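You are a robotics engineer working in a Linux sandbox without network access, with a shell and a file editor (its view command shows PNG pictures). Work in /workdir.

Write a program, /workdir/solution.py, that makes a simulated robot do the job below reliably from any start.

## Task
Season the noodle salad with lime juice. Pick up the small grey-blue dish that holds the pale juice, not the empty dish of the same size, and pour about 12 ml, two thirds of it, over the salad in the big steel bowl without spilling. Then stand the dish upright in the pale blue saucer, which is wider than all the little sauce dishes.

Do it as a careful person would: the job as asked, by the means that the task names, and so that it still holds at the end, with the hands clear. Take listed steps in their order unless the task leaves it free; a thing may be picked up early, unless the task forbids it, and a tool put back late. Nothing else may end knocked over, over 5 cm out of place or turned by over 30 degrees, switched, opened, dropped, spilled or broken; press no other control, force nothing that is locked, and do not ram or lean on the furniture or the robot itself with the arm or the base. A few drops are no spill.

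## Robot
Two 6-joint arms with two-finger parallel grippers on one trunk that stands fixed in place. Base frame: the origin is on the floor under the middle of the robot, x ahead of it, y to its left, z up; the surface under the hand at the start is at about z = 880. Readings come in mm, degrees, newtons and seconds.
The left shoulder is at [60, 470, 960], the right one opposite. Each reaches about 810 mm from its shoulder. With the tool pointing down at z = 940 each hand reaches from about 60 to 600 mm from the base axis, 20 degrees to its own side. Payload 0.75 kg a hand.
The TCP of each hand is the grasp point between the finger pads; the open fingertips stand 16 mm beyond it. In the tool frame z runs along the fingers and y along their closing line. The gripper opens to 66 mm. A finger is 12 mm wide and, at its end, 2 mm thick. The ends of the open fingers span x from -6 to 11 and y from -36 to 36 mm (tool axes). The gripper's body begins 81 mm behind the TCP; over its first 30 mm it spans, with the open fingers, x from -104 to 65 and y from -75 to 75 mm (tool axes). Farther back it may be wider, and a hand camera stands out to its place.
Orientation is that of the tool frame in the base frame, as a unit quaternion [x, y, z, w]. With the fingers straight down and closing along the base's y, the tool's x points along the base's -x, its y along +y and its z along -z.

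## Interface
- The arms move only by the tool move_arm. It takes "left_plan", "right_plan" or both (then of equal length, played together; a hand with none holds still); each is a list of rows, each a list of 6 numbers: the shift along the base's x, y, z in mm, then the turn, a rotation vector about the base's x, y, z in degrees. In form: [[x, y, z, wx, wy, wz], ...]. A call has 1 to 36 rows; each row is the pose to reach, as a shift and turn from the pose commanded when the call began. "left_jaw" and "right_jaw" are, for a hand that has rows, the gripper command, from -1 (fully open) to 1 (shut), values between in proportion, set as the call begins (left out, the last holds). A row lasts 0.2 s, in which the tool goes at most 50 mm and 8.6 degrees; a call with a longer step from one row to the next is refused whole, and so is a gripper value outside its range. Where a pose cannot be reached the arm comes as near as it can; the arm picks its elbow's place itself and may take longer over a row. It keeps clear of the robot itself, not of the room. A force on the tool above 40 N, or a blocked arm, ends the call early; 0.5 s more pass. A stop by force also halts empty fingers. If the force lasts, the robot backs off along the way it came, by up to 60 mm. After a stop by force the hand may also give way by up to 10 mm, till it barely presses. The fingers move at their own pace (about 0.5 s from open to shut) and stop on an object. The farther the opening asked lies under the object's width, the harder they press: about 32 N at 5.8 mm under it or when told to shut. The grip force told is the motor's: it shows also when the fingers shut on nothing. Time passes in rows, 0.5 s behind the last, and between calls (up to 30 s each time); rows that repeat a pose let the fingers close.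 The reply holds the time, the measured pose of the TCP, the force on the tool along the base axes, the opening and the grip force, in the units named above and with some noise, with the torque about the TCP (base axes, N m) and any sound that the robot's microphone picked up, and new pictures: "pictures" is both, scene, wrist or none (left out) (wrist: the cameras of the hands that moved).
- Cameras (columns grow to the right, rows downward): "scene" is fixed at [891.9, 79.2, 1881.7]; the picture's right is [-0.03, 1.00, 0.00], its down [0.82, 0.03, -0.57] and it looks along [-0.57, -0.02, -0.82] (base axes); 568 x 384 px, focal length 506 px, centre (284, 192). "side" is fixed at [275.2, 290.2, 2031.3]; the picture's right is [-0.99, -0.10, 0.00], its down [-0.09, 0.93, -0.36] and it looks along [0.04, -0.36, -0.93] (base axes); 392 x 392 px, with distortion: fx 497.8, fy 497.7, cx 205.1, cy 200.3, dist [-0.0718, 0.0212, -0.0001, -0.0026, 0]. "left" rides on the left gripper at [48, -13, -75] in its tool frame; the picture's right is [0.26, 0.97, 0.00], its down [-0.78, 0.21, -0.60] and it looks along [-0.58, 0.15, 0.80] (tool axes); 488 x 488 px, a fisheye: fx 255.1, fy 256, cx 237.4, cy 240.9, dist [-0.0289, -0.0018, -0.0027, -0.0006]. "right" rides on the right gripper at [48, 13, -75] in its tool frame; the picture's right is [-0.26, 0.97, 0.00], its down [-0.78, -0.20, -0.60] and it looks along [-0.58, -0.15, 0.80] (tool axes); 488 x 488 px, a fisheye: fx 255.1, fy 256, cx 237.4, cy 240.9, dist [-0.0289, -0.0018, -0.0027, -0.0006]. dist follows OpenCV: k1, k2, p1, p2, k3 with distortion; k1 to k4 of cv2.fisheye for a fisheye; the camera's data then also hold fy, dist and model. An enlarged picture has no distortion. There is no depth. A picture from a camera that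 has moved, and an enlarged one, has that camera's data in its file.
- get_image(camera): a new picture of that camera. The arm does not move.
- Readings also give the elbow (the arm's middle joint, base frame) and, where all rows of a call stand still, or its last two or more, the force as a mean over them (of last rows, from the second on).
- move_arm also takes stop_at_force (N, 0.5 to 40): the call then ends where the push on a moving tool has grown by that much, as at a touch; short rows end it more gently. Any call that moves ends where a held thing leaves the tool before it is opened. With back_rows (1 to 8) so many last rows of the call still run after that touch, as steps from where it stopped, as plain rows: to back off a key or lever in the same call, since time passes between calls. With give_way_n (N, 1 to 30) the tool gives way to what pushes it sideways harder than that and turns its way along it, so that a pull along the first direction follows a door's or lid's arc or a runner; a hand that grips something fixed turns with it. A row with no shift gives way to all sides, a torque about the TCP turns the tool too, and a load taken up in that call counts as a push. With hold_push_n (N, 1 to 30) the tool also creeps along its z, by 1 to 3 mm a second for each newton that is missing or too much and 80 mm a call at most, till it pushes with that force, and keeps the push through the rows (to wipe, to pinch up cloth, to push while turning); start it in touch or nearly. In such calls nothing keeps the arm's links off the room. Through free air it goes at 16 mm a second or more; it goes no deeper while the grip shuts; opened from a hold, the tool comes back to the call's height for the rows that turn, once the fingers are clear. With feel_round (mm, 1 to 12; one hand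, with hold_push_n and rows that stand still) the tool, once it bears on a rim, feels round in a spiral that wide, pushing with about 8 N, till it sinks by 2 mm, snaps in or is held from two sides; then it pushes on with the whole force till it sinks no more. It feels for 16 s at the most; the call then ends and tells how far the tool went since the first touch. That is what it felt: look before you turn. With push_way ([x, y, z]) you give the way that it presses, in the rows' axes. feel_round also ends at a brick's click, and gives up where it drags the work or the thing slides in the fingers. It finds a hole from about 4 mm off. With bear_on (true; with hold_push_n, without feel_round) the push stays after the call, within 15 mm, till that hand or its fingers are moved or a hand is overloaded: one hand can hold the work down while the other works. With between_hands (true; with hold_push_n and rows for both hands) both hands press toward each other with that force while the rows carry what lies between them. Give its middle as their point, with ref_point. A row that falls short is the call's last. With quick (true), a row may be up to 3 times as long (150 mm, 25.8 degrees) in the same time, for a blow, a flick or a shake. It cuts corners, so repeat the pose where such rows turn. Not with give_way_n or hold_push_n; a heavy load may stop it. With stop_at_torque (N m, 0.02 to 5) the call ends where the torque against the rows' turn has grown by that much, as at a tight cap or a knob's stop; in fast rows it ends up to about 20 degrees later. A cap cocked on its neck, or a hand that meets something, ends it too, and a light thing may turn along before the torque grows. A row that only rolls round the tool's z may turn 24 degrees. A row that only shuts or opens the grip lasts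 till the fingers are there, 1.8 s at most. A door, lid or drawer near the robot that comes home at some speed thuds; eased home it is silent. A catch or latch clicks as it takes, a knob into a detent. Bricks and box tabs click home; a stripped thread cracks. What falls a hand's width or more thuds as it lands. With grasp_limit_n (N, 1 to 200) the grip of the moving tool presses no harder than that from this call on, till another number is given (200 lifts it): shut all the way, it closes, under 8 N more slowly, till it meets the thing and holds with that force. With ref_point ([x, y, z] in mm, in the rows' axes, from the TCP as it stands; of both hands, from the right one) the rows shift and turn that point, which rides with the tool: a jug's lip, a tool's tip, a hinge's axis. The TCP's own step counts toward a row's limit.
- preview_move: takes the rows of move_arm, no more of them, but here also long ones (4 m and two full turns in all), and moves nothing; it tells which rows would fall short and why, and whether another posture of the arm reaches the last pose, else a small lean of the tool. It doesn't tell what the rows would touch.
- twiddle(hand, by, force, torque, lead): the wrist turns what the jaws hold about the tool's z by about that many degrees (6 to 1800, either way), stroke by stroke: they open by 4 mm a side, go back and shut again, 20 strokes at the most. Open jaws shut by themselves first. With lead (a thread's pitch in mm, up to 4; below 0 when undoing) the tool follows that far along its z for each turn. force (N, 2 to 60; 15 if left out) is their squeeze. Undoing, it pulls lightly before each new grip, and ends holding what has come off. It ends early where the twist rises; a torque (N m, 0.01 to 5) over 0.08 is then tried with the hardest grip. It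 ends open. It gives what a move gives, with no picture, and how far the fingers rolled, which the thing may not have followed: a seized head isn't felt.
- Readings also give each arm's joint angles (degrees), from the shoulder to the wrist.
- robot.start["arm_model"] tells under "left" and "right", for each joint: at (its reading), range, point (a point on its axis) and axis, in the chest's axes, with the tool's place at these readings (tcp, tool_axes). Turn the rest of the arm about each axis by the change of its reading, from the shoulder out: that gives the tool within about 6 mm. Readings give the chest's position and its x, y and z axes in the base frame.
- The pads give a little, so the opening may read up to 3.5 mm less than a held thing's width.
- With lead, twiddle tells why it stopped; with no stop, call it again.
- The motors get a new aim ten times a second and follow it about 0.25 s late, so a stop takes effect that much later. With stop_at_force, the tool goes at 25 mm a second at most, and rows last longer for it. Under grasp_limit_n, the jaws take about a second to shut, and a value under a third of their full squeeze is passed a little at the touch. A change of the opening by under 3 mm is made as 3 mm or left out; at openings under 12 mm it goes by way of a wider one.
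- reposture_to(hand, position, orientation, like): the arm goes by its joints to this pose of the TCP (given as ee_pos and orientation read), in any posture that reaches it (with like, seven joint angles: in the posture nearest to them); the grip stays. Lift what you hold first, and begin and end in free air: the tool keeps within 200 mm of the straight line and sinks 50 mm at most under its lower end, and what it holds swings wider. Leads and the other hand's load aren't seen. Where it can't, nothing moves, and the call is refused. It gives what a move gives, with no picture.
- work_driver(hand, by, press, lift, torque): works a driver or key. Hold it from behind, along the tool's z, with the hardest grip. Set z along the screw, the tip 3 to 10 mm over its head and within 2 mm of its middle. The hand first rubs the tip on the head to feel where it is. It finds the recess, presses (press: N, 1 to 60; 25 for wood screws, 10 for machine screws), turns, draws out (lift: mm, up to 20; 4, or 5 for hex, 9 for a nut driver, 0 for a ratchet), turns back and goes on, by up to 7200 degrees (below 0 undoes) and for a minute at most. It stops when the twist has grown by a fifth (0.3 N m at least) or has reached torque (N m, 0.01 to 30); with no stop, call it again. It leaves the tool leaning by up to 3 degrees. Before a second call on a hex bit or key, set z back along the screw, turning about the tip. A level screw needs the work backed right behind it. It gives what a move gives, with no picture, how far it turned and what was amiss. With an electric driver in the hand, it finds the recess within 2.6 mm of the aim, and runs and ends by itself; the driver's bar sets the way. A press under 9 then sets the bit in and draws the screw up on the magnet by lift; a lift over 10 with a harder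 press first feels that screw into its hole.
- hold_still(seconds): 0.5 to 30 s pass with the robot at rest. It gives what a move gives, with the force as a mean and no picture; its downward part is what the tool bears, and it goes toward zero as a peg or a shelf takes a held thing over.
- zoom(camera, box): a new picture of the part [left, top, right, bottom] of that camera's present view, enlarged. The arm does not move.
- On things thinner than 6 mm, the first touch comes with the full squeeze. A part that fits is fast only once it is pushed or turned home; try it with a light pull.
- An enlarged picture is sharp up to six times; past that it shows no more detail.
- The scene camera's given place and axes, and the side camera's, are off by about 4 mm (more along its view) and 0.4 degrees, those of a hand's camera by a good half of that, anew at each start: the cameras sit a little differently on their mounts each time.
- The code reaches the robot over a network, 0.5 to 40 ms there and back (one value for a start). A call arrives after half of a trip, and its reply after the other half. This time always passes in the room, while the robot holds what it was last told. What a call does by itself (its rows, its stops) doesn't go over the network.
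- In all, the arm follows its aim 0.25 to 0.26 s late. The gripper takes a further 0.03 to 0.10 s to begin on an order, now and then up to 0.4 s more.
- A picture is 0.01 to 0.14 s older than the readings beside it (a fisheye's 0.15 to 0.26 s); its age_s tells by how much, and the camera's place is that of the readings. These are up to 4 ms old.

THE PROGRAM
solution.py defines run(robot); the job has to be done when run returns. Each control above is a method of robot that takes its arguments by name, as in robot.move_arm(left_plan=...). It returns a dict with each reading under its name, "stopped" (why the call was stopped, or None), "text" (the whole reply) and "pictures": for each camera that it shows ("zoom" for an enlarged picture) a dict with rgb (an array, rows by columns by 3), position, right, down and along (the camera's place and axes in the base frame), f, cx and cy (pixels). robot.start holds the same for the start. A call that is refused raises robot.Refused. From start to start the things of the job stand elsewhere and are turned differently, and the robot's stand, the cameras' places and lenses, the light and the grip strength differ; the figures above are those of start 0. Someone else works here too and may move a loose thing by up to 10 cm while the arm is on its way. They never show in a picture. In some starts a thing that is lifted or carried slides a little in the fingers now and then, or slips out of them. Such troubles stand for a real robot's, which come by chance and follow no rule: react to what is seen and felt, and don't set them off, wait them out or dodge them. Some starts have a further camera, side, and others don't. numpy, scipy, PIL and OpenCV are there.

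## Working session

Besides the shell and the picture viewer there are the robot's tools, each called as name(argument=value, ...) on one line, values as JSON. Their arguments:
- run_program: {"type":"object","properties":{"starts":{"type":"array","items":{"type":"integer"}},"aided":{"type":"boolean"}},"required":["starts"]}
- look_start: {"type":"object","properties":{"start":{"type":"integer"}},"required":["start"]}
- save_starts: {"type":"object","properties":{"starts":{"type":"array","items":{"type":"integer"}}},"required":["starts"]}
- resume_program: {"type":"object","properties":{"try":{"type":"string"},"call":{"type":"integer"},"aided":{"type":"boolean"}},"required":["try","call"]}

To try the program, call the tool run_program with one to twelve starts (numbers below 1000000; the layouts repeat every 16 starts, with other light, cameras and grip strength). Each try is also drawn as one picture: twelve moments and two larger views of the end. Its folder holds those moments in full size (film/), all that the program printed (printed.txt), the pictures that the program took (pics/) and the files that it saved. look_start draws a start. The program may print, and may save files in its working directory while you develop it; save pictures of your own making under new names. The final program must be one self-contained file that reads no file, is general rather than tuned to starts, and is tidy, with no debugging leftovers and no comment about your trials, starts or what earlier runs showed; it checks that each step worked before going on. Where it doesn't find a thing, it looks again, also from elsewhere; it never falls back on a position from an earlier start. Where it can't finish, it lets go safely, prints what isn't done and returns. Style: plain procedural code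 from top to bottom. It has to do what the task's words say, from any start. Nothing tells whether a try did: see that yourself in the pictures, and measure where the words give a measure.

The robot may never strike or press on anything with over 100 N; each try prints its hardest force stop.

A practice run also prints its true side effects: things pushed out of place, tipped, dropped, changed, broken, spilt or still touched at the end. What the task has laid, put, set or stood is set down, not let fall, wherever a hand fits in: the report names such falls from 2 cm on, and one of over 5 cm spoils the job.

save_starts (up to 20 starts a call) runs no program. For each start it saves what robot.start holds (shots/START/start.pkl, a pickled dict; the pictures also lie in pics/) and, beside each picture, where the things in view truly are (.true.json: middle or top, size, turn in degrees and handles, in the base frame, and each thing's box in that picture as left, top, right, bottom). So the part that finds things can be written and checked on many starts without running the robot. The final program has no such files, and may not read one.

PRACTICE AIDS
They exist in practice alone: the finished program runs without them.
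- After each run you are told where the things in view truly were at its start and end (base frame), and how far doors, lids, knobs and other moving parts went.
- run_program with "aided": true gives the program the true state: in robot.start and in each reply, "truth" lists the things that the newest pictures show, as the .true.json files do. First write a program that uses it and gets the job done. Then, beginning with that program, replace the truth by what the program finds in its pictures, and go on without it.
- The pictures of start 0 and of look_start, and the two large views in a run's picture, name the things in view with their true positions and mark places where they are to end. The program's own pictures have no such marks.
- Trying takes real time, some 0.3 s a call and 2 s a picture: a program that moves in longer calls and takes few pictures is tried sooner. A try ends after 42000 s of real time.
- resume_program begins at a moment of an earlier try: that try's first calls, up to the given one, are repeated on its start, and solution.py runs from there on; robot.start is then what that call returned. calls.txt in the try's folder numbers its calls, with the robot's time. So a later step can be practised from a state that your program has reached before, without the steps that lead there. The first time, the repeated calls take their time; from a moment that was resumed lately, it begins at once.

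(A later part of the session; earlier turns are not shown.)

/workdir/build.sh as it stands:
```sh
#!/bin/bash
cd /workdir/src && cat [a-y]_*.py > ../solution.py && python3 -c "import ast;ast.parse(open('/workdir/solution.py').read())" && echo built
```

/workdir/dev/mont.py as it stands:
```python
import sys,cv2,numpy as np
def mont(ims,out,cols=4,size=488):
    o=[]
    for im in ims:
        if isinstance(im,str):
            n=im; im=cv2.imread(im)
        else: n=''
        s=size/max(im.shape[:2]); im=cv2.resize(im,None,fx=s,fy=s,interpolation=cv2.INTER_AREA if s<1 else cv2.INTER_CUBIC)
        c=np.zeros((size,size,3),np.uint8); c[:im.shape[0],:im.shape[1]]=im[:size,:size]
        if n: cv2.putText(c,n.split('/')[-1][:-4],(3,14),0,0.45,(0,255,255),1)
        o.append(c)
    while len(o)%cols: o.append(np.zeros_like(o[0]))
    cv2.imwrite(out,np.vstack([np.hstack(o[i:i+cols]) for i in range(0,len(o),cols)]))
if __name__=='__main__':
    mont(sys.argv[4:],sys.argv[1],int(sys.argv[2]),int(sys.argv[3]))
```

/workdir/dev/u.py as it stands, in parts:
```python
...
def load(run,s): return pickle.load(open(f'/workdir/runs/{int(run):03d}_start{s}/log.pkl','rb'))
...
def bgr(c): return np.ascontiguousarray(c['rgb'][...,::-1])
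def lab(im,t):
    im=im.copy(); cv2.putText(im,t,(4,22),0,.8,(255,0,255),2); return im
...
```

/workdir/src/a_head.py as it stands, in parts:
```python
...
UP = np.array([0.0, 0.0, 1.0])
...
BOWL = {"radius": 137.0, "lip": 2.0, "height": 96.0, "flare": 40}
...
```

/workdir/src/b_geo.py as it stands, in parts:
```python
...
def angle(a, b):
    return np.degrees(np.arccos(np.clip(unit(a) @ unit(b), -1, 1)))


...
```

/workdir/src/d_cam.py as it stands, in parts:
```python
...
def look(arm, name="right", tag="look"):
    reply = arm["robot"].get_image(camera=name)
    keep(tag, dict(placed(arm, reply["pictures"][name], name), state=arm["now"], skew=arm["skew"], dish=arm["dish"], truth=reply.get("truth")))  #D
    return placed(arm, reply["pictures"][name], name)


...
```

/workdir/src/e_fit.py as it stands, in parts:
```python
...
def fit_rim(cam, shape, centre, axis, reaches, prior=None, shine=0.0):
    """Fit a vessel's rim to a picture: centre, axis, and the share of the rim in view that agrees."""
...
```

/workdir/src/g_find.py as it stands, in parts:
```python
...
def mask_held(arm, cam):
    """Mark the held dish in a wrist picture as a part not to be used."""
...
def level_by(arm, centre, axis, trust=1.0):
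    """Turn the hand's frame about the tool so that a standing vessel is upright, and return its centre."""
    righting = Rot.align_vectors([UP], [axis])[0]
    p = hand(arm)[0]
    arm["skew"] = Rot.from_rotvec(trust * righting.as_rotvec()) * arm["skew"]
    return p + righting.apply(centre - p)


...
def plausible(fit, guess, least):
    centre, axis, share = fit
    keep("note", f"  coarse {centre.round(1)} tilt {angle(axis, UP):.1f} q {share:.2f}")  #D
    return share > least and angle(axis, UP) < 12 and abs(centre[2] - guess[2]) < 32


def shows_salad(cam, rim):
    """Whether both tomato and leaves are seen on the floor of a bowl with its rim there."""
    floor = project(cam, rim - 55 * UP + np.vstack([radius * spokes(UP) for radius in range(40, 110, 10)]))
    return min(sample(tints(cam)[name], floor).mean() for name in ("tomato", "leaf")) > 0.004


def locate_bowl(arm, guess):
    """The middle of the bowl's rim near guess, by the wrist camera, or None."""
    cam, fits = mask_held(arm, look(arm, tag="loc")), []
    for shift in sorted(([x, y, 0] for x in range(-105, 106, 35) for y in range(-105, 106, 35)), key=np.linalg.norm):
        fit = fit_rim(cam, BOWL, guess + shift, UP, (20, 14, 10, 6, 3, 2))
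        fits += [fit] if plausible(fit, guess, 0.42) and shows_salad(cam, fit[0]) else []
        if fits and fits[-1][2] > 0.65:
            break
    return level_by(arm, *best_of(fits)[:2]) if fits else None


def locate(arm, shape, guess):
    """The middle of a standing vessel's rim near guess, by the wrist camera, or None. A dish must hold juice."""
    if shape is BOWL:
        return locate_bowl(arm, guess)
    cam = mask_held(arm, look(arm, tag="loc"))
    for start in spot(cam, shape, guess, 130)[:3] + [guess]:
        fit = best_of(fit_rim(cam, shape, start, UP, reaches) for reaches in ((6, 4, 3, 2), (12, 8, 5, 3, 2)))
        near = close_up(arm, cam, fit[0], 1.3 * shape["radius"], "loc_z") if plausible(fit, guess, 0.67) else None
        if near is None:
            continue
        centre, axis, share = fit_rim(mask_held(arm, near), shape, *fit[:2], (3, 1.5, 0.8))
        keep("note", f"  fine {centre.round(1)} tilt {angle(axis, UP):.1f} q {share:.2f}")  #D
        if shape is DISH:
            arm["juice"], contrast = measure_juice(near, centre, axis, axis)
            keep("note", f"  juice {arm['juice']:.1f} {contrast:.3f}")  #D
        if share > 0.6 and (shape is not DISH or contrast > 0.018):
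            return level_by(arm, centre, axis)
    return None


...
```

```bash
cd /workdir; python3 - <<'E'
p='src/g_find.py'
s=open(p).read()
old=s[s.index('def locate_bowl'):s.index('def locate(arm')]
new='''def locate_bowl(arm, guess):
    """The middle of the bowl's rim near guess, by the wrist camera, or None."""
    def merit(fit):
        return fit[2] - 0.02 * angle(fit[1], UP) - 0.003 * abs(fit[0][2] - guess[2])

    cam, fits = mask_held(arm, look(arm, tag="loc")), []
    shifts = [[x, y, 0] for x in range(-105, 106, 35) for y in range(-105, 106, 35)]
    for shift in sorted(shifts, key=np.linalg.norm):
        fit = fit_rim(cam, BOWL, guess + shift, UP, (20, 14, 10, 6, 3, 2))
        if plausible(fit, guess, 0.42) and shows_salad(cam, fit[0]):
            fits.append(fit)
            if merit(fit) > 0.6:
                break
    return level_by(arm, *max(fits, key=merit)[:2]) if fits else None


'''
s=s.replace(old,new)
open(p,'w').write(s)
E
./build.sh
```

```text
built
```

run_program(starts=[81,82,91,92,83,87], aided=true)

```text
start 81: the program ran to its end; ended at 133 s after 113 calls; force stops 0; side effects: none; picture: runs/019_start81/film.png
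truly, at the start (base frame, mm): grey-blue dish of lime juice middle [329.0, -220.0, 893.0], turned -17.0 degrees; big steel salad bowl middle [360.0, 170.0, 929.0], turned -90.0 degrees; saucer top [555.0, -119.0, 884.0], turned -90.0 degrees; slice of tomato middle [357.0, 242.0, 915.0], turned -88.0 degrees; slice of tomato middle [350.0, 234.0, 919.0], turned -88.0 degrees; strip of chilli middle [391.0, 238.0, 917.0], turned -85.0 degrees; pinch of chopped herbs middle [352.0, 237.0, 903.0], turned -90.0 degrees; strip of chilli middle [347.0, 219.0, 916.0], turned -74.0 degrees; strip of chilli middle [397.0, 233.0, 916.0], turned -82.0 degrees; pinch of chopped herbs middle [314.0, 227.0, 910.0], turned -89.0 degrees; strip of chilli middle [381.0, 224.0, 919.0], turned -81.0 degrees; slice of tomato middle [388.0, 228.0, 911.0], turned -93.0 degrees; slice of tomato middle [355.0, 215.0, 910.0], turned -90.0 degrees; strip of chilli middle [389.0, 215.0, 917.0], turned -97.0 degrees; pinch of chopped herbs middle [392.0, 232.0, 903.0], turned -90.0 degrees; strip of chilli middle [356.0, 208.0, 914.0], turned -92.0 degrees
truly, at the end (base frame, mm): grey-blue dish of lime juice middle [552.0, -120.0, 898.0], turned -60.0 degrees; big steel salad bowl middle [360.0, 170.0, 929.0], turned -90.0 degrees; saucer top [553.0, -121.0, 884.0], turned -90.0 degrees; pale blue saucer middle [553.0, -121.0, 891.0], turned -90.0 degrees; strip of chilli middle [683.0, -118.0, 896.0], turned -88.0 degrees; lilac dish of chilli strips middle [684.0, -128.0, 890.0], turned -90.0 degrees; half onion middle [634.0, -15.0, 895.0], turned -90.0 degrees; strip of chilli middle [690.0, -121.0, 895.0], turned -89.0 degrees; strip of chilli middle [707.0, -133.0, 901.0],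 turned -90.0 degrees; strip of chilli middle [707.0, -137.0, 899.0], turned -91.0 degrees; half onion middle [626.0, 76.0, 895.0], turned -90.0 degrees; crumb of minced pork middle [361.0, 92.0, 912.0], turned -31.0 degrees; top drawer middle [439.0, -15.0, 764.0], slid to 0.0 (shut 0.0, open 475.0); crumb of minced pork middle [394.0, 111.0, 912.0], turned -6.0 degrees; red cutting mat middle [630.0, 86.0, 881.0], turned -92.0 degrees; pinch of chopped herbs middle [406.0, 110.0, 905.0], turned -93.0 degrees
truly, parts that move: top drawer slides from 0 (shut) to 475 (open) mm: 0 at the start, 0 to 0 on the way, 0 at the end

start 82: the program ran to its end; ended at 109 s after 95 calls; force stops 0; side effects: chilli strip was pushed out of place; tomato slice was pushed out of place; herbs was pushed out of place; herbs was pushed out of place; tomato slice was pushed out of place; chilli strip was pushed out of place; picture: runs/019_start82/film.png
truly, at the start (base frame, mm): grey-blue dish of lime juice middle [396.0, -143.0, 893.0], turned -139.0 degrees; big steel salad bowl middle [410.0, 70.0, 929.0], turned -90.0 degrees; saucer top [605.0, -219.0, 884.0], turned -90.0 degrees; slice of tomato middle [357.0, -8.0, 926.0], turned -90.0 degrees; strip of chilli middle [335.0, 24.0, 918.0], turned -78.0 degrees; slice of tomato middle [363.0, 18.0, 914.0], turned -92.0 degrees; strip of chilli middle [419.0, -9.0, 909.0], turned -73.0 degrees; pinch of chopped herbs middle [378.0, 7.0, 903.0], turned -90.0 degrees; slice of tomato middle [385.0, 29.0, 917.0], turned -91.0 degrees; pinch of chopped herbs middle [354.0, 26.0, 903.0], turned -90.0 degrees; pinch of chopped herbs middle [416.0, 4.0, 903.0], turned -90.0 degrees; pinch of chopped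 herbs middle [395.0, 30.0, 903.0], turned -91.0 degrees; strip of chilli middle [420.0, 36.0, 913.0], turned -83.0 degrees; slice of tomato middle [335.0, 74.0, 921.0], turned -80.0 degrees; pinch of chopped herbs middle [333.0, 60.0, 917.0], turned -88.0 degrees; pinch of chopped herbs middle [374.0, 50.0, 903.0], turned -90.0 degrees
truly, at the end (base frame, mm): grey-blue dish of lime juice middle [606.0, -220.0, 898.0], turned 153.0 degrees; big steel salad bowl middle [410.0, 70.0, 929.0], turned -90.0 degrees; saucer top [604.0, -220.0, 884.0], turned -90.0 degrees; pale blue saucer middle [604.0, -220.0, 891.0], turned -90.0 degrees; strip of chilli middle [733.0, -218.0, 896.0], turned -88.0 degrees; half onion middle [684.0, -115.0, 895.0], turned -90.0 degrees; lilac dish of chilli strips middle [734.0, -227.0, 890.0], turned -90.0 degrees; strip of chilli middle [740.0, -220.0, 895.0], turned -89.0 degrees; strip of chilli middle [757.0, -233.0, 901.0], turned -90.0 degrees; strip of chilli middle [757.0, -237.0, 899.0], turned -91.0 degrees; half onion middle [676.0, -24.0, 895.0], turned -90.0 degrees; strip of chilli middle [416.0, -6.0, 911.0], turned -61.0 degrees; pinch of chopped herbs middle [448.0, 17.0, 913.0], turned -77.0 degrees; red cutting mat middle [680.0, -14.0, 881.0], turned -92.0 degrees; pinch of chopped herbs middle [454.0, 13.0, 903.0], turned -87.0 degrees; pinch of chopped herbs middle [419.0, 4.0, 903.0], turned -88.0 degrees

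start 91: the program ran to its end; ended at 115 s after 94 calls; force stops 0; side effects: spilled 4 ml or g; tomato slice was pushed out of place; herbs was pushed out of place; chilli strip was pushed out of place; herbs was pushed out of place; chilli strip was pushed out of place; picture: runs/019_start91/film.png
truly, at the start (base frame, mm): grey-blue dish of lime juice middle [482.0, -290.0, 893.0], turned 88.0 degrees; big steel salad bowl middle [410.0, 20.0, 929.0], turned -90.0 degrees; saucer top [605.0, -269.0, 884.0], turned -90.0 degrees; slice of tomato middle [357.0, -58.0, 926.0], turned -90.0 degrees; crumb of minced pork middle [422.0, -62.0, 914.0], turned -87.0 degrees; strip of chilli middle [335.0, -26.0, 918.0], turned -78.0 degrees; slice of tomato middle [363.0, -32.0, 914.0], turned -92.0 degrees; strip of chilli middle [419.0, -59.0, 909.0], turned -73.0 degrees; pinch of chopped herbs middle [378.0, -43.0, 903.0], turned -90.0 degrees; slice of tomato middle [385.0, -21.0, 917.0], turned -91.0 degrees; pinch of chopped herbs middle [416.0, -46.0, 903.0], turned -90.0 degrees; pinch of chopped herbs middle [354.0, -24.0, 903.0], turned -90.0 degrees; pinch of chopped herbs middle [395.0, -20.0, 903.0], turned -91.0 degrees; strip of chilli middle [420.0, -14.0, 913.0], turned -83.0 degrees; pinch of chopped herbs middle [452.0, -38.0, 903.0], turned -90.0 degrees; slice of tomato middle [335.0, 24.0, 921.0], turned -80.0 degrees
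truly, at the end (base frame, mm): grey-blue dish of lime juice middle [605.0, -270.0, 898.0], turned 9.0 degrees; big steel salad bowl middle [410.0, 20.0, 929.0], turned -90.0 degrees; saucer top [605.0, -269.0, 884.0], turned -90.0 degrees; pale blue saucer middle [605.0, -269.0, 891.0], turned -90.0 degrees; half onion middle [684.0, -165.0, 895.0], turned -90.0 degrees; strip of chilli middle [733.0, -268.0, 896.0], turned -88.0 degrees; lilac dish of chilli strips middle [734.0, -278.0, 890.0], turned -90.0 degrees; strip of chilli middle [740.0, -271.0, 895.0], turned -89.0 degrees; strip of chilli middle [757.0, -283.0, 901.0], turned -90.0 degrees; strip of chilli middle [757.0, -287.0, 899.0], turned -91.0 degrees; pinch of chopped herbs middle [431.0, -52.0, 918.0], turned 169.0 degrees; strip of chilli middle [418.0, -55.0, 909.0], turned -72.0 degrees; half onion middle [676.0, -74.0, 895.0], turned -90.0 degrees; crumb of minced pork middle [418.0, -50.0, 911.0], turned -129.0 degrees; pinch of chopped herbs middle [455.0, -37.0, 903.0], turned -89.0 degrees; strip of chilli middle [452.0, -26.0, 913.0], turned 85.0 degrees

start 92: the program ran to its end; ended at 113 s after 95 calls; force stops 0; side effects: none; picture: runs/019_start92/film.png
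truly, at the start (base frame, mm): grey-blue dish of lime juice middle [464.0, -142.0, 893.0], turned 178.0 degrees; big steel salad bowl middle [410.0, 70.0, 929.0], turned -90.0 degrees; saucer top [605.0, -219.0, 884.0], turned -90.0 degrees; slice of tomato middle [357.0, -8.0, 926.0], turned -90.0 degrees; strip of chilli middle [335.0, 24.0, 918.0], turned -78.0 degrees; slice of tomato middle [363.0, 18.0, 914.0], turned -92.0 degrees; crumb of minced pork middle [422.0, -12.0, 914.0], turned -87.0 degrees; crumb of minced pork middle [411.0, -7.0, 911.0], turned -86.0 degrees; crumb of minced pork middle [402.0, -4.0, 910.0], turned -90.0 degrees; strip of chilli middle [419.0, -9.0, 909.0], turned -73.0 degrees; pinch of chopped herbs middle [378.0, 7.0, 903.0], turned -90.0 degrees; slice of tomato middle [385.0, 29.0, 917.0], turned -91.0 degrees; pinch of chopped herbs middle [416.0, 4.0, 903.0], turned -90.0 degrees; pinch of chopped herbs middle [354.0, 26.0, 903.0], turned -90.0 degrees; pinch of chopped herbs middle [395.0, 30.0, 903.0], turned -91.0 degrees; strip of chilli middle [420.0, 36.0, 913.0], turned -83.0 degrees
truly, at the end (base frame, mm): grey-blue dish of lime juice middle [606.0, -220.0, 898.0], turned 104.0 degrees; big steel salad bowl middle [410.0, 70.0, 929.0], turned -90.0 degrees; saucer top [605.0, -219.0, 884.0], turned -90.0 degrees; pale blue saucer middle [605.0, -219.0, 891.0], turned -90.0 degrees; strip of chilli middle [733.0, -218.0, 896.0], turned -88.0 degrees; half onion middle [684.0, -115.0, 895.0], turned -90.0 degrees; lilac dish of chilli strips middle [734.0, -227.0, 890.0], turned -90.0 degrees; strip of chilli middle [740.0, -220.0, 895.0], turned -89.0 degrees; strip of chilli middle [757.0, -233.0, 901.0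], turned -90.0 degrees; strip of chilli middle [757.0, -237.0, 899.0], turned -91.0 degrees; crumb of minced pork middle [421.0, -8.0, 910.0], turned -84.0 degrees; half onion middle [676.0, -24.0, 895.0], turned -90.0 degrees; strip of chilli middle [414.0, -2.0, 909.0], turned -58.0 degrees; pinch of chopped herbs middle [453.0, 12.0, 903.0], turned -90.0 degrees; crumb of minced pork middle [399.0, -4.0, 910.0], turned 62.0 degrees; red cutting mat middle [680.0, -14.0, 881.0], turned -92.0 degrees

start 83: the program ran to its end; ended at 110 s after 94 calls; force stops 0; side effects: none; picture: runs/019_start83/film.png
truly, at the start (base frame, mm): grey-blue dish of lime juice middle [419.0, -222.0, 893.0], turned 57.0 degrees; big steel salad bowl middle [360.0, 20.0, 929.0], turned -90.0 degrees; saucer top [555.0, -269.0, 884.0], turned -90.0 degrees; slice of tomato middle [307.0, -58.0, 926.0], turned -90.0 degrees; strip of chilli middle [369.0, -59.0, 909.0], turned -73.0 degrees; slice of tomato middle [313.0, -32.0, 914.0], turned -92.0 degrees; strip of chilli middle [285.0, -26.0, 918.0], turned -78.0 degrees; pinch of chopped herbs middle [328.0, -43.0, 903.0], turned -90.0 degrees; pinch of chopped herbs middle [366.0, -46.0, 903.0], turned -90.0 degrees; slice of tomato middle [335.0, -21.0, 917.0], turned -91.0 degrees; pinch of chopped herbs middle [304.0, -24.0, 903.0], turned -90.0 degrees; pinch of chopped herbs middle [345.0, -20.0, 903.0], turned -91.0 degrees; pinch of chopped herbs middle [402.0, -38.0, 903.0], turned -90.0 degrees; strip of chilli middle [370.0, -14.0, 913.0], turned -83.0 degrees; pale blue saucer middle [555.0, -269.0, 891.0], turned -90.0 degrees; crumb of minced pork middle [289.0, -3.0, 910.0], turned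 -89.0 degrees
truly, at the end (base frame, mm): grey-blue dish of lime juice middle [558.0, -271.0, 898.0], turned -17.0 degrees; big steel salad bowl middle [360.0, 20.0, 929.0], turned -90.0 degrees; saucer top [555.0, -269.0, 884.0], turned -90.0 degrees; pale blue saucer middle [555.0, -269.0, 891.0], turned -90.0 degrees; half onion middle [634.0, -165.0, 895.0], turned -90.0 degrees; strip of chilli middle [683.0, -268.0, 896.0], turned -88.0 degrees; lilac dish of chilli strips middle [684.0, -278.0, 890.0], turned -90.0 degrees; strip of chilli middle [690.0, -271.0, 895.0], turned -89.0 degrees; strip of chilli middle [707.0, -283.0, 901.0], turned -90.0 degrees; strip of chilli middle [707.0, -287.0, 899.0], turned -91.0 degrees; half onion middle [626.0, -74.0, 895.0], turned -90.0 degrees; pinch of chopped herbs middle [402.0, -39.0, 903.0], turned -90.0 degrees; pinch of chopped herbs middle [366.0, -46.0, 903.0], turned -90.0 degrees; red cutting mat middle [630.0, -64.0, 881.0], turned -92.0 degrees; pinch of chopped herbs middle [424.0, -14.0, 904.0], turned -92.0 degrees; slice of tomato middle [311.0, -55.0, 920.0], turned -80.0 degrees

start 87: the program ran to its end; ended at 114 s after 95 calls; force stops 0; side effects: none; picture: runs/019_start87/film.png
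truly, at the start (base frame, mm): grey-blue dish of lime juice middle [300.0, -156.0, 893.0], turned 78.0 degrees; big steel salad bowl middle [360.0, 70.0, 929.0], turned -90.0 degrees; saucer top [555.0, -219.0, 884.0], turned -90.0 degrees; slice of tomato middle [307.0, -8.0, 926.0], turned -90.0 degrees; crumb of minced pork middle [372.0, -12.0, 914.0], turned -87.0 degrees; crumb of minced pork middle [361.0, -7.0, 911.0], turned -86.0 degrees; crumb of minced pork middle [352.0, -4.0, 910.0], turned -90.0 degrees; strip of chilli middle [369.0, -9.0, 909.0], turned -73.0 degrees; slice of tomato middle [313.0, 18.0, 914.0], turned -92.0 degrees; strip of chilli middle [285.0, 24.0, 918.0], turned -78.0 degrees; pinch of chopped herbs middle [328.0, 7.0, 903.0], turned -90.0 degrees; pinch of chopped herbs middle [366.0, 4.0, 903.0], turned -90.0 degrees; crumb of minced pork middle [382.0, 7.0, 911.0], turned -90.0 degrees; slice of tomato middle [335.0, 29.0, 917.0], turned -91.0 degrees; pinch of chopped herbs middle [304.0, 26.0, 903.0], turned -90.0 degrees; pinch of chopped herbs middle [345.0, 30.0, 903.0], turned -91.0 degrees
truly, at the end (base frame, mm): grey-blue dish of lime juice middle [554.0, -221.0, 898.0], turned 35.0 degrees; big steel salad bowl middle [360.0, 70.0, 929.0], turned -90.0 degrees; saucer top [552.0, -222.0, 884.0], turned -91.0 degrees; pale blue saucer middle [552.0, -222.0, 891.0], turned -91.0 degrees; strip of chilli middle [683.0, -218.0, 896.0], turned -88.0 degrees; half onion middle [634.0, -115.0, 895.0], turned -90.0 degrees; lilac dish of chilli strips middle [684.0, -227.0, 890.0], turned -90.0 degrees; strip of chilli middle [690.0, -220.0, 895.0], turned -89.0 degrees; strip of chilli middle [707.0, -233.0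, 901.0], turned -90.0 degrees; strip of chilli middle [707.0, -237.0, 899.0], turned -91.0 degrees; crumb of minced pork middle [381.0, -11.0, 911.0], turned -104.0 degrees; half onion middle [626.0, -24.0, 895.0], turned -90.0 degrees; strip of chilli middle [375.0, -3.0, 909.0], turned -71.0 degrees; crumb of minced pork middle [382.0, 4.0, 911.0], turned -121.0 degrees; red cutting mat middle [630.0, -13.0, 881.0], turned -92.0 degrees; pinch of chopped herbs middle [404.0, 13.0, 903.0], turned -88.0 degrees
```

```bash
cd /workdir/dev; python3 s.py 19 | sed 's/| END.*| END/| END/'; cat y2.py; cat y3.py; cat u.py
```

```text
== 19/81 
  depth sh22 in20 ti20 20(q0.44) 20(q0.47) le20 wa21 pr19 do21
  tilt 1/1 12/11 18/18 22/21 26/25 30/29 33/33 | minq 0.22 | locs 10
   ! the dish is no longer where it was seen | ! the dish is no longer where it was seen | LEFT [6.8 6.6 6.7] of 21.3 at 0.6 | END [-0.6 1.1 9.2] tilt 2.8 q 0.97 juice [7.206, 0.032] of 21.3
== 19/82 
  depth sh19 in18 16 ti17 13 le13 wa14 pr13 do14
  tilt 1/1 12/13 19/20 24/24 27/28 31/32 34/34 | minq 0.46 | locs 5
   LEFT [6.6 6.7 6.7] of 20.9 at 0.9 | END [ 1.5 -0.6 9.4] tilt 1.6 q 0.72 juice [6.714, 0.036] of 20.9
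== 19/83 
  depth sh23 in22 17 ti17 le17 wa18 pr17 do11
  tilt 1/1 12/12 18/20 23/23 27/26 31/30 33/32 | minq 0.49 | locs 5
   LEFT [8.1 8.1 8.1] of 21.3 at 0.8 | END [ 2.5 -1.9 9.5] tilt 1.6 q 0.87 juice [9.169, 0.031] of 21.3
== 19/87 
  depth sh20 in18 ti18 le19 wa18 pr17 do18
  tilt 1/1 12/12 20/19 23/23 27/27 31/31 33/34 | minq 0.44 | locs 5
   LEFT [7.7 7.7 7.7] of 21.1 at 0.6 | END [2.6 1.7 8.8] tilt 2.3 q 0.82 juice [6.564, 0.033] of 21.1
== 19/91 
  depth sh20 in19 17 ti15 le16 wa10 pr6 do6
  tilt 1/0 11/13 19/20 24/24 28/28 31/31 33/33 | minq 0.49 | locs 5
   LEFT [0. 0. 2.1] of 21.3 at 0.9 | END [-0.1 -0.6 9.2] tilt 1.9 q 0.77 juice [2.288, 0.049] of 21.3
== 19/92 
  depth sh19 in18 16 ti17 le16 wa12 pr6 do6
  tilt 0/0 11/11 18/19 23/23 26/26 29/30 34/34 | minq 0.44 | locs 5
   LEFT [6.5 6.5 6.8] of 21.3 at 0.5 | END [ 1.1 -1. 9.3] tilt 1.7 q 0.72 juice [7.187, 0.03] of 21.3
from u import *
import os,re
A=pickle.load(open('salad.pkl','rb'))
run=sys.argv[1]; S=sorted(int(d.split('start')[1]) for d in glob.glob(f'/workdir/runs/{int(run):03d}_start*'))
def items(c,B): return [((x['name'][-7:],tuple(x['size'])),np.array(x['centre'])-B) for x in c['truth'] if 'centre' in x and np.linalg.norm((x['centre']-B)[:2])<130 and 'dish' not in x['name'] and 'bowl' not in x['name']]
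P=pickle.load(open('salad2.pkl','rb')) if os.path.exists('salad2.pkl') else {}
LL={s:load(run,s) for s in S}
for s,L in LL.items():
    B=np.array(thing(L[0][1],'steel')['centre'])*[1,1,0]
    for t,c in L:
        if t in('pre','start','cal'):
            for k,p in items(c,B):
                if all(np.linalg.norm(p-q)>4 for q in P.setdefault(k,[])): P[k].append(p)
for k,v in A.items(): P.setdefault(k,[np.array(v[0])])
pickle.dump(P,open('salad2.pkl','wb'))
for s,L in LL.items():
    B=np.array(thing(L[0][1],'steel')['centre'])*[1,1,0]; D={}
    for t,c in L:
        if t in('post','after','left') and c.get('truth'):
            for k,p in items(c,B):
                if k in P: D[k]=min(np.linalg.norm(p-q) for q in P[k])
    T=sorted([d for k,d in D.items() if 'tomato' in k[0]])[::-1]; O=sorted([(d,k[0][-4:]) for k,d in D.items() if 'tomato' not in k[0]])[::-1]
    N=[c for t,c in L if t=='note']
    print(s,*[n.strip()[2:] for n in N if n.startswith('  !')],f'n{len(T)} mean {np.mean(T or [0]):.0f}',np.array(T[:5]).round().astype(int),'other',[f'{d:.0f}{k}' for d,k in O[:3]],'top',max([float(n.split()[4]) for n in N if 'POUR' in n] or [0]),*[n.strip() for n in N if 'LEFT' in n])
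from u import *
def gap(run,s):
    L=load(run,s); out=[]
    for t,c in L:
        if t=='tip' and c.get('truth') and thing(c,'lime'):
            d=thing(c,'lime'); a=np.radians(d['tilt']); low=d['centre'][2]-13.5*np.cos(a)-22*np.sin(a)
            near=[(x['foot_top_z'][1],x['name'][-6:]) for x in c['truth'] if 'centre' in x and 'dish' not in x['name'] and 'bowl' not in x['name'] and np.linalg.norm((np.array(x['centre'])-d['centre'])[:2])<40]
            top=max(near) if near else (0,'')
            out.append(f"{d['tilt']}:{low:.0f}/{top[0]:.0f}{top[1][-2:]}")
    print(run,s,*out[1:])
if __name__=='__main__':
    for a in sys.argv[1:]: gap(*a.split('/'))
import sys,pickle,glob; sys.path.insert(0,'/workdir/dev')
from mont import mont
import numpy as np
for f in sorted(glob.glob('/workdir/src/[a-y]_*.py')): exec(open(f).read())
np.set_printoptions(suppress=True,linewidth=200,precision=2)
def load(run,s): return pickle.load(open(f'/workdir/runs/{int(run):03d}_start{s}/log.pkl','rb'))
def thing(r, name):
    t = r['truth']
    if t is None: return None
    if isinstance(t, dict): t = t.get('things', t)
    for a in t:
        if name in a['name']: return a
def tool(c): return in_tool({'now':c['state'],'skew':c.get('skew',Rot.identity())},c)
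def bgr(c): return np.ascontiguousarray(c['rgb'][...,::-1])
def lab(im,t):
    im=im.copy(); cv2.putText(im,t,(4,22),0,.8,(255,0,255),2); return im
if __name__=='__main__':
    for t,c in load(sys.argv[1],sys.argv[2]):
        if t=='note': print(c)
        elif isinstance(c,dict) and c.get('name')=='right' and not t.endswith('_z') and c.get('truth'):
            d=thing(c,'lime')
            if d: print('     truth',t,d['centre'],d['tilt'],d['foot_top_z'])
```

View /workdir/runs/019_start91/film.png

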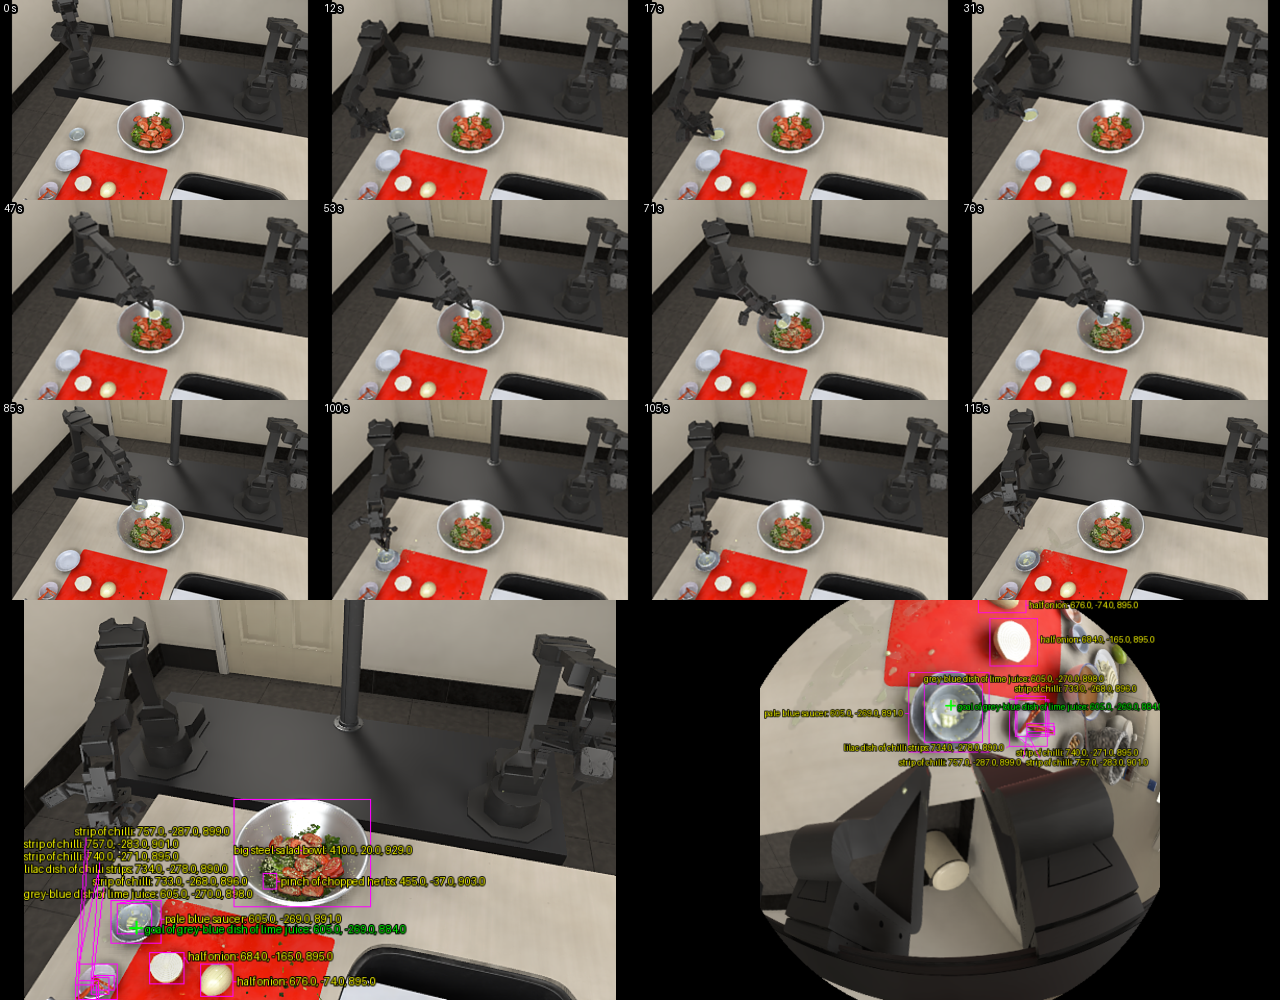

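```bash
cd /workdir/dev; cat > t14.py <<'E'
from u import *
run=sys.argv[1];o=[]
for s in sys.argv[2:]:
    L=load(run,s); k=[(t,c) for t,c in L if t in('tip_z','left_z','way_z','presaucer_z')]
    k=k[2:8]+k[9:11]
    for t,c in k: o.append(lab(bgr(c),f"{s} {t} {c['state']['time_s']}"))
mont(o,'m.png',4,380)
E
python3 t14.py 19 91 82; python3 y3.py 19/91 19/82 19/83 19/87 19/92 19/81; python3 y2.py 19; python3 u.py 19 91 | sed -n '/POUR asked 0.0/,/LEFT/p' | cut -c1-170
```

```text
19 91 13:952/938bs 20:953/938bs 24:954/938bs 28:948/927to 31:949/932to 33:949/932to
19 82 13:947/938bs 20:945/938bs 24:947/938bs 28:945/927to 32:944/952to 34:946/942bs
19 83 12:956/938bs 20:952/938bs 23:949/938bs 26:953/927to 30:947/927to 32:949/927bs
19 87 12:953/938bs 19:946/938bs 23:951/938bs 27:951/927to 31:948/926to 34:949/927to
19 92 11:948/938bs 19:946/938bs 23:949/938bs 26:947/927to 30:942/940bs 34:945/940bs
19 81 11:945/938bs 18:948/938bs 21:952/938bs 25:955/938to 29:947/941bs 33:949/940bs
81 the dish is no longer where it was seen the dish is no longer where it was seen n3 mean 14 [16 15 10] other ['18illi', '18erbs', '15pork'] top 33.2 LEFT [6.8 6.6 6.7] of 21.3 at 0.6
82 n4 mean 17 [23 20 15  9] other ['29pork', '26erbs', '23erbs'] top 34.0 LEFT [6.6 6.7 6.7] of 20.9 at 0.9
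83 n4 mean 7 [11  7  6  4] other ['10erbs', '8illi', '7pork'] top 33.3 LEFT [8.1 8.1 8.1] of 21.3 at 0.8
87 n3 mean 6 [8 5 4] other ['13erbs', '13pork', '10pork'] top 33.2 LEFT [7.7 7.7 7.7] of 21.1 at 0.6
91 n4 mean 18 [36 16 11  9] other ['51erbs', '32erbs', '13pork'] top 33.2 LEFT [0.  0.  2.1] of 21.3 at 0.9
92 n3 mean 5 [8 4 3] other ['22pork', '16erbs', '15erbs'] top 33.9 LEFT [6.5 6.5 6.8] of 21.3 at 0.5
  POUR asked 0.0 tilt 0.8
t 47.4 move [339.5  -5.4 978.9] err [ 0.3 -0.  -2.8 -0.5 -0.2  0.1] F [10.5, 18.0, 0.3] w 2.6 
     truth tip [350.0, 26.0, 970.0] 13 [949.0, 992.0]
  tip C [ 3.  26.7 15.1] n [-0.008  0.437 -0.899] q 0.60 depth 14.8 w 2.6
  bowl [414.5  14.7 968.7] tilt 0.4 q 0.57
  POUR asked 12.0 tilt 11.4
t 53.0 move [340.1  -6.  975.1] err [-0.   0.4  2.1  0.2 -0.1  0. ] F [-2.0, 0.3, 1.5] w 2.6 
     truth tip [350.0, 26.0, 973.0] 20 [947.0, 999.0]
  tip C [ 3.1 26.6 14.4] n [-0.007  0.436 -0.9  ] q 0.68 depth 15.4 w 2.6
  bowl [413.4  16.5 969. ] tilt 0.5 q 0.64
  POUR asked 19.0 tilt 19.0
t 57.6 move [354.2 -15.4 974.9] err [ 1.3 -0.1  4.   0.6 -0.3  0. ] F [-8.9, -8.2, -1.8] w 2.6 
     truth tip [365.0, 17.0, 975.0] 24 [947.0, 1003.0]
  tip C [ 2.8 26.6 14.6] n [-0.02   0.436 -0.9  ] q 0.70 depth 15.3 w 2.6
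  bowl [411.1  18.8 968.8] tilt 0.5 q 0.49
  POUR asked 22.8 tilt 24.0
t 62.3 move [371.5 -27.5 975.3] err [-0.2 -0.3 -0.9  0.2  0.1  0.2] F [-7.4, -6.1, -1.0] w 2.6 
     truth tip [381.0, 4.0, 970.0] 28 [939.0, 1000.0]
  tip C [ 2.8 26.6 14.5] n [-0.015  0.439 -0.898] q 0.77 depth 15.5 w 2.6
  bowl [410.1  19.4 969.5] tilt 0.2 q 0.49
  POUR asked 27.8 tilt 27.7
t 67.0 move [385.  -37.  975.6] err [ 0.4 -1.2  1.  -0.3 -0.2 -0.1] F [-12.0, -8.8, -2.1] w 2.6 
     truth tip [395.0, -6.0, 972.0] 31 [940.0, 1004.0]
  tip C [ 3.  26.6 14. ] n [-0.022  0.44  -0.898] q 0.82 depth 16.0 w 2.6
  bowl [410.   18.8 970. ] tilt 0.3 q 0.50
  POUR asked 31.5 tilt 31.3
t 70.6 move [390.5 -40.9 975.4] err [ 0.8  0.2  1.   0.4 -0.1 -0.2] F [-9.9, -8.0, -1.1] w 2.6 
     truth tip [401.0, -8.0, 972.0] 33 [940.0, 1005.0]
  tip C [ 3.1 26.6 14.2] n [-0.018  0.44  -0.898] q 0.79 depth 15.8 w 2.6
  bowl [410.1  19.3 970.5] tilt 0.5 q 0.51
  POUR asked 33.5 tilt 33.2
t 76.5 move [386.  -37.6 989.9] err [-1.2 -0.2 -8.1 -0.9  1.  -0.1] F [-1.0, -1.5, -9.1] w 2.6 
t 79.3 move [ 368.5  -62.  1039.9] err [-0.5 -0.9  0.1 -0.5  0.2  0.1] F [12.4, 17.2, 2.8] w 2.6 
     truth left [379.0, -33.0, 1032.0] 1 [1018.0, 1046.0]
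  left C [ 3.  27.  13.7] n [-0.015  0.44  -0.898] q 0.77 depth 16.3 w 2.6
     truth left [379.0, -33.0, 1032.0] 1 [1018.0, 1046.0]
  left C [ 3.  26.9 14. ] n [-0.013  0.441 -0.898] q 0.83 depth 16.0 w 2.6
     truth left [379.0, -34.0, 1032.0] 1 [1018.0, 1046.0]
  left C [ 2.9 26.9 14.3] n [-0.009  0.439 -0.898] q 0.77 depth 15.7 w 2.6
  LEFT [0.  0.  2.1] of 21.3 at 0.9
```

View /workdir/dev/m.png

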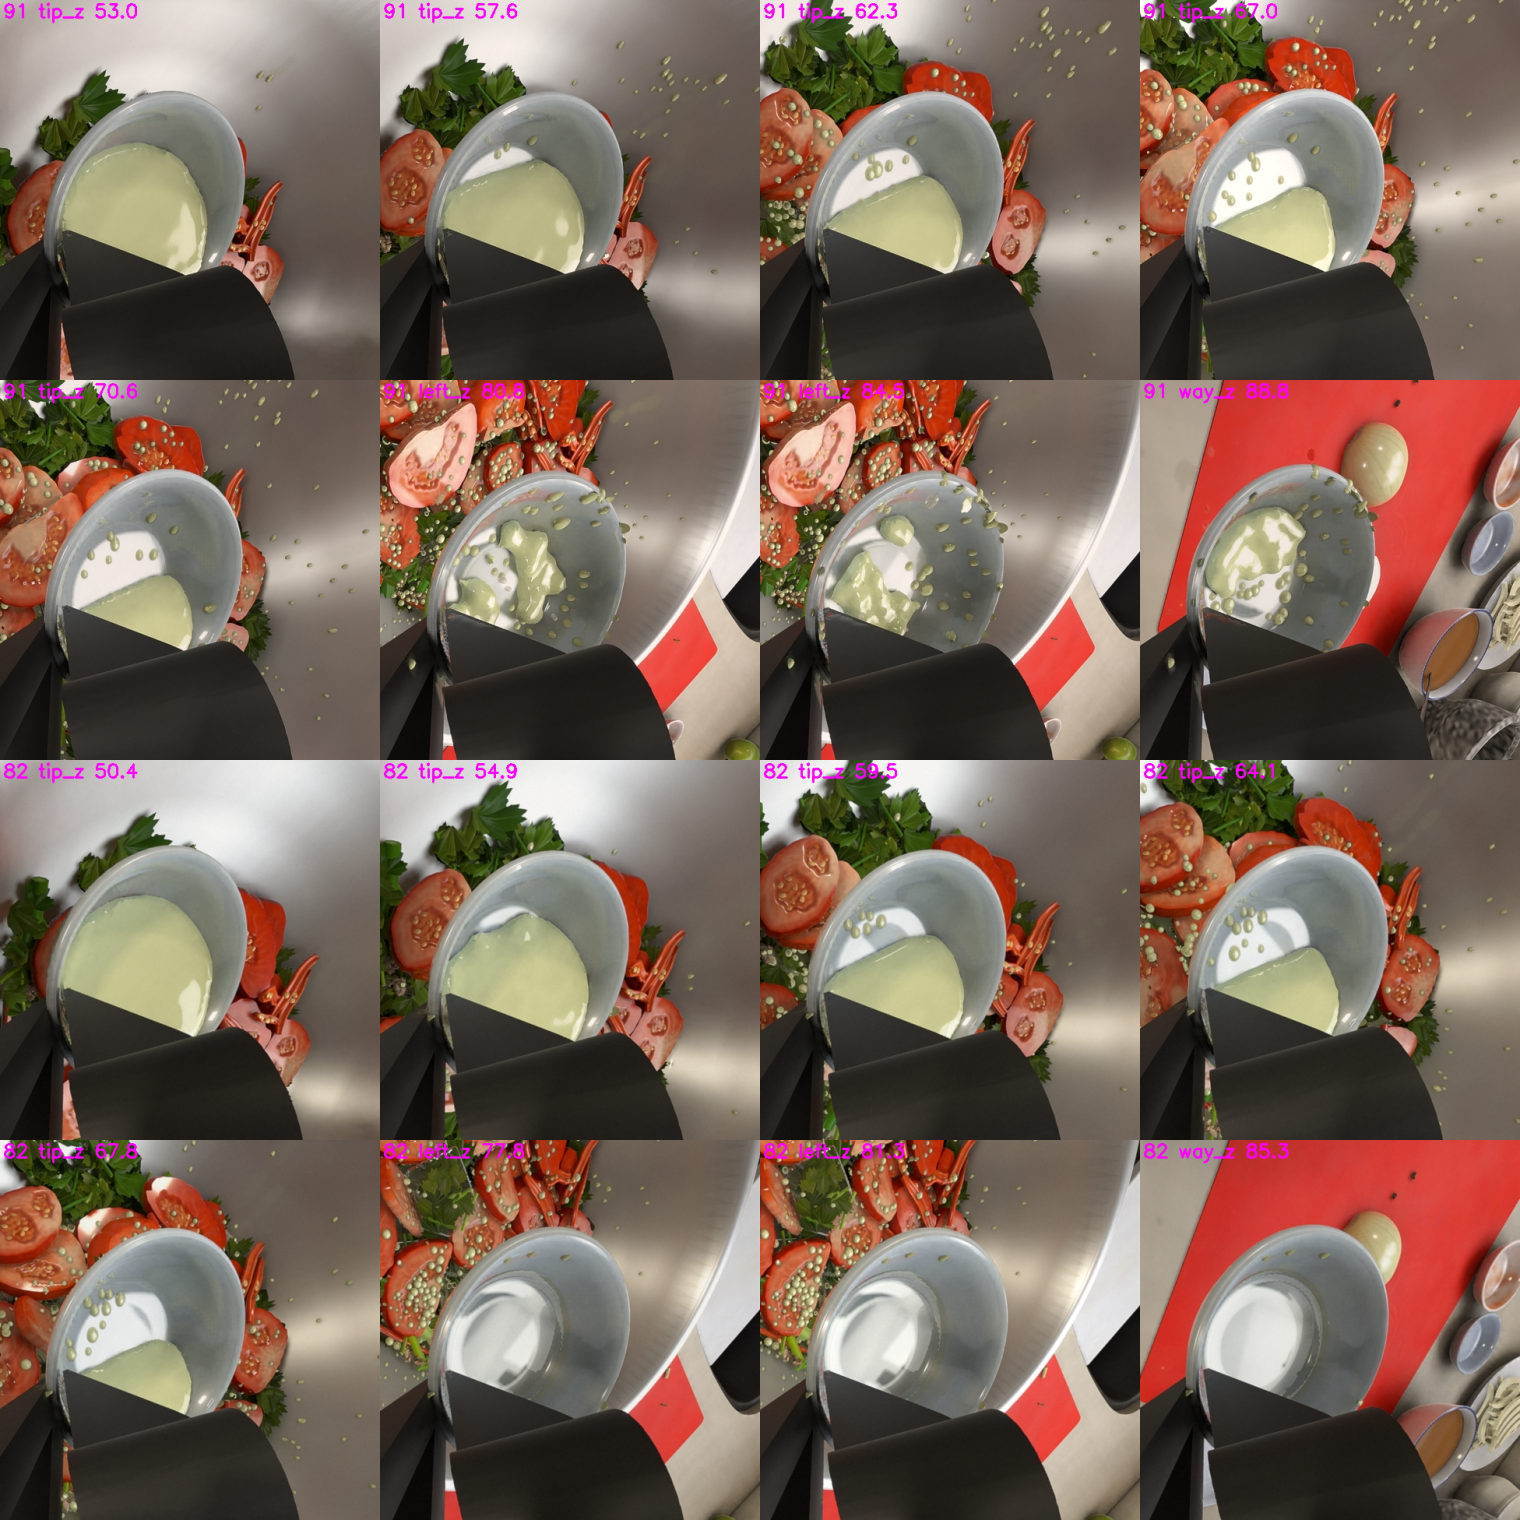

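```bash
cd /workdir/dev; cat > t15.py <<'E'
from u import *
run=sys.argv[1];o=[]
for s in sys.argv[2:]:
    L=load(run,s); k=[(t,c) for t,c in L if t in('tip','left')]
    k=k[1:8]
    for t,c in k:
        o.append(lab(cv2.resize(bgr(c)[30:330,60:360],(500,500),interpolation=cv2.INTER_CUBIC),f"{s} {t} {c['state']['time_s']}"))
    o.append(bgr([c for t,c in L if t=='end_bowl'][0]))
mont(o,'m.png',4,400)
E
python3 t15.py 19 91 82; ls ../runs/014_start22 ../runs/019_start82; cat ../runs/019_start82/printed.txt; tail -3 ../runs/019_start82/calls.txt | cut -c1-200
```

```text
../runs/014_start22:
calls.txt
film
film.png
log.pkl
pics
printed.txt
solution.py

../runs/019_start82:
calls.txt
film
film.png
log.pkl
pics
printed.txt
solution.py
93 109.2 s get_image
94 109.2 s zoom
95 109.4 s zoom
```

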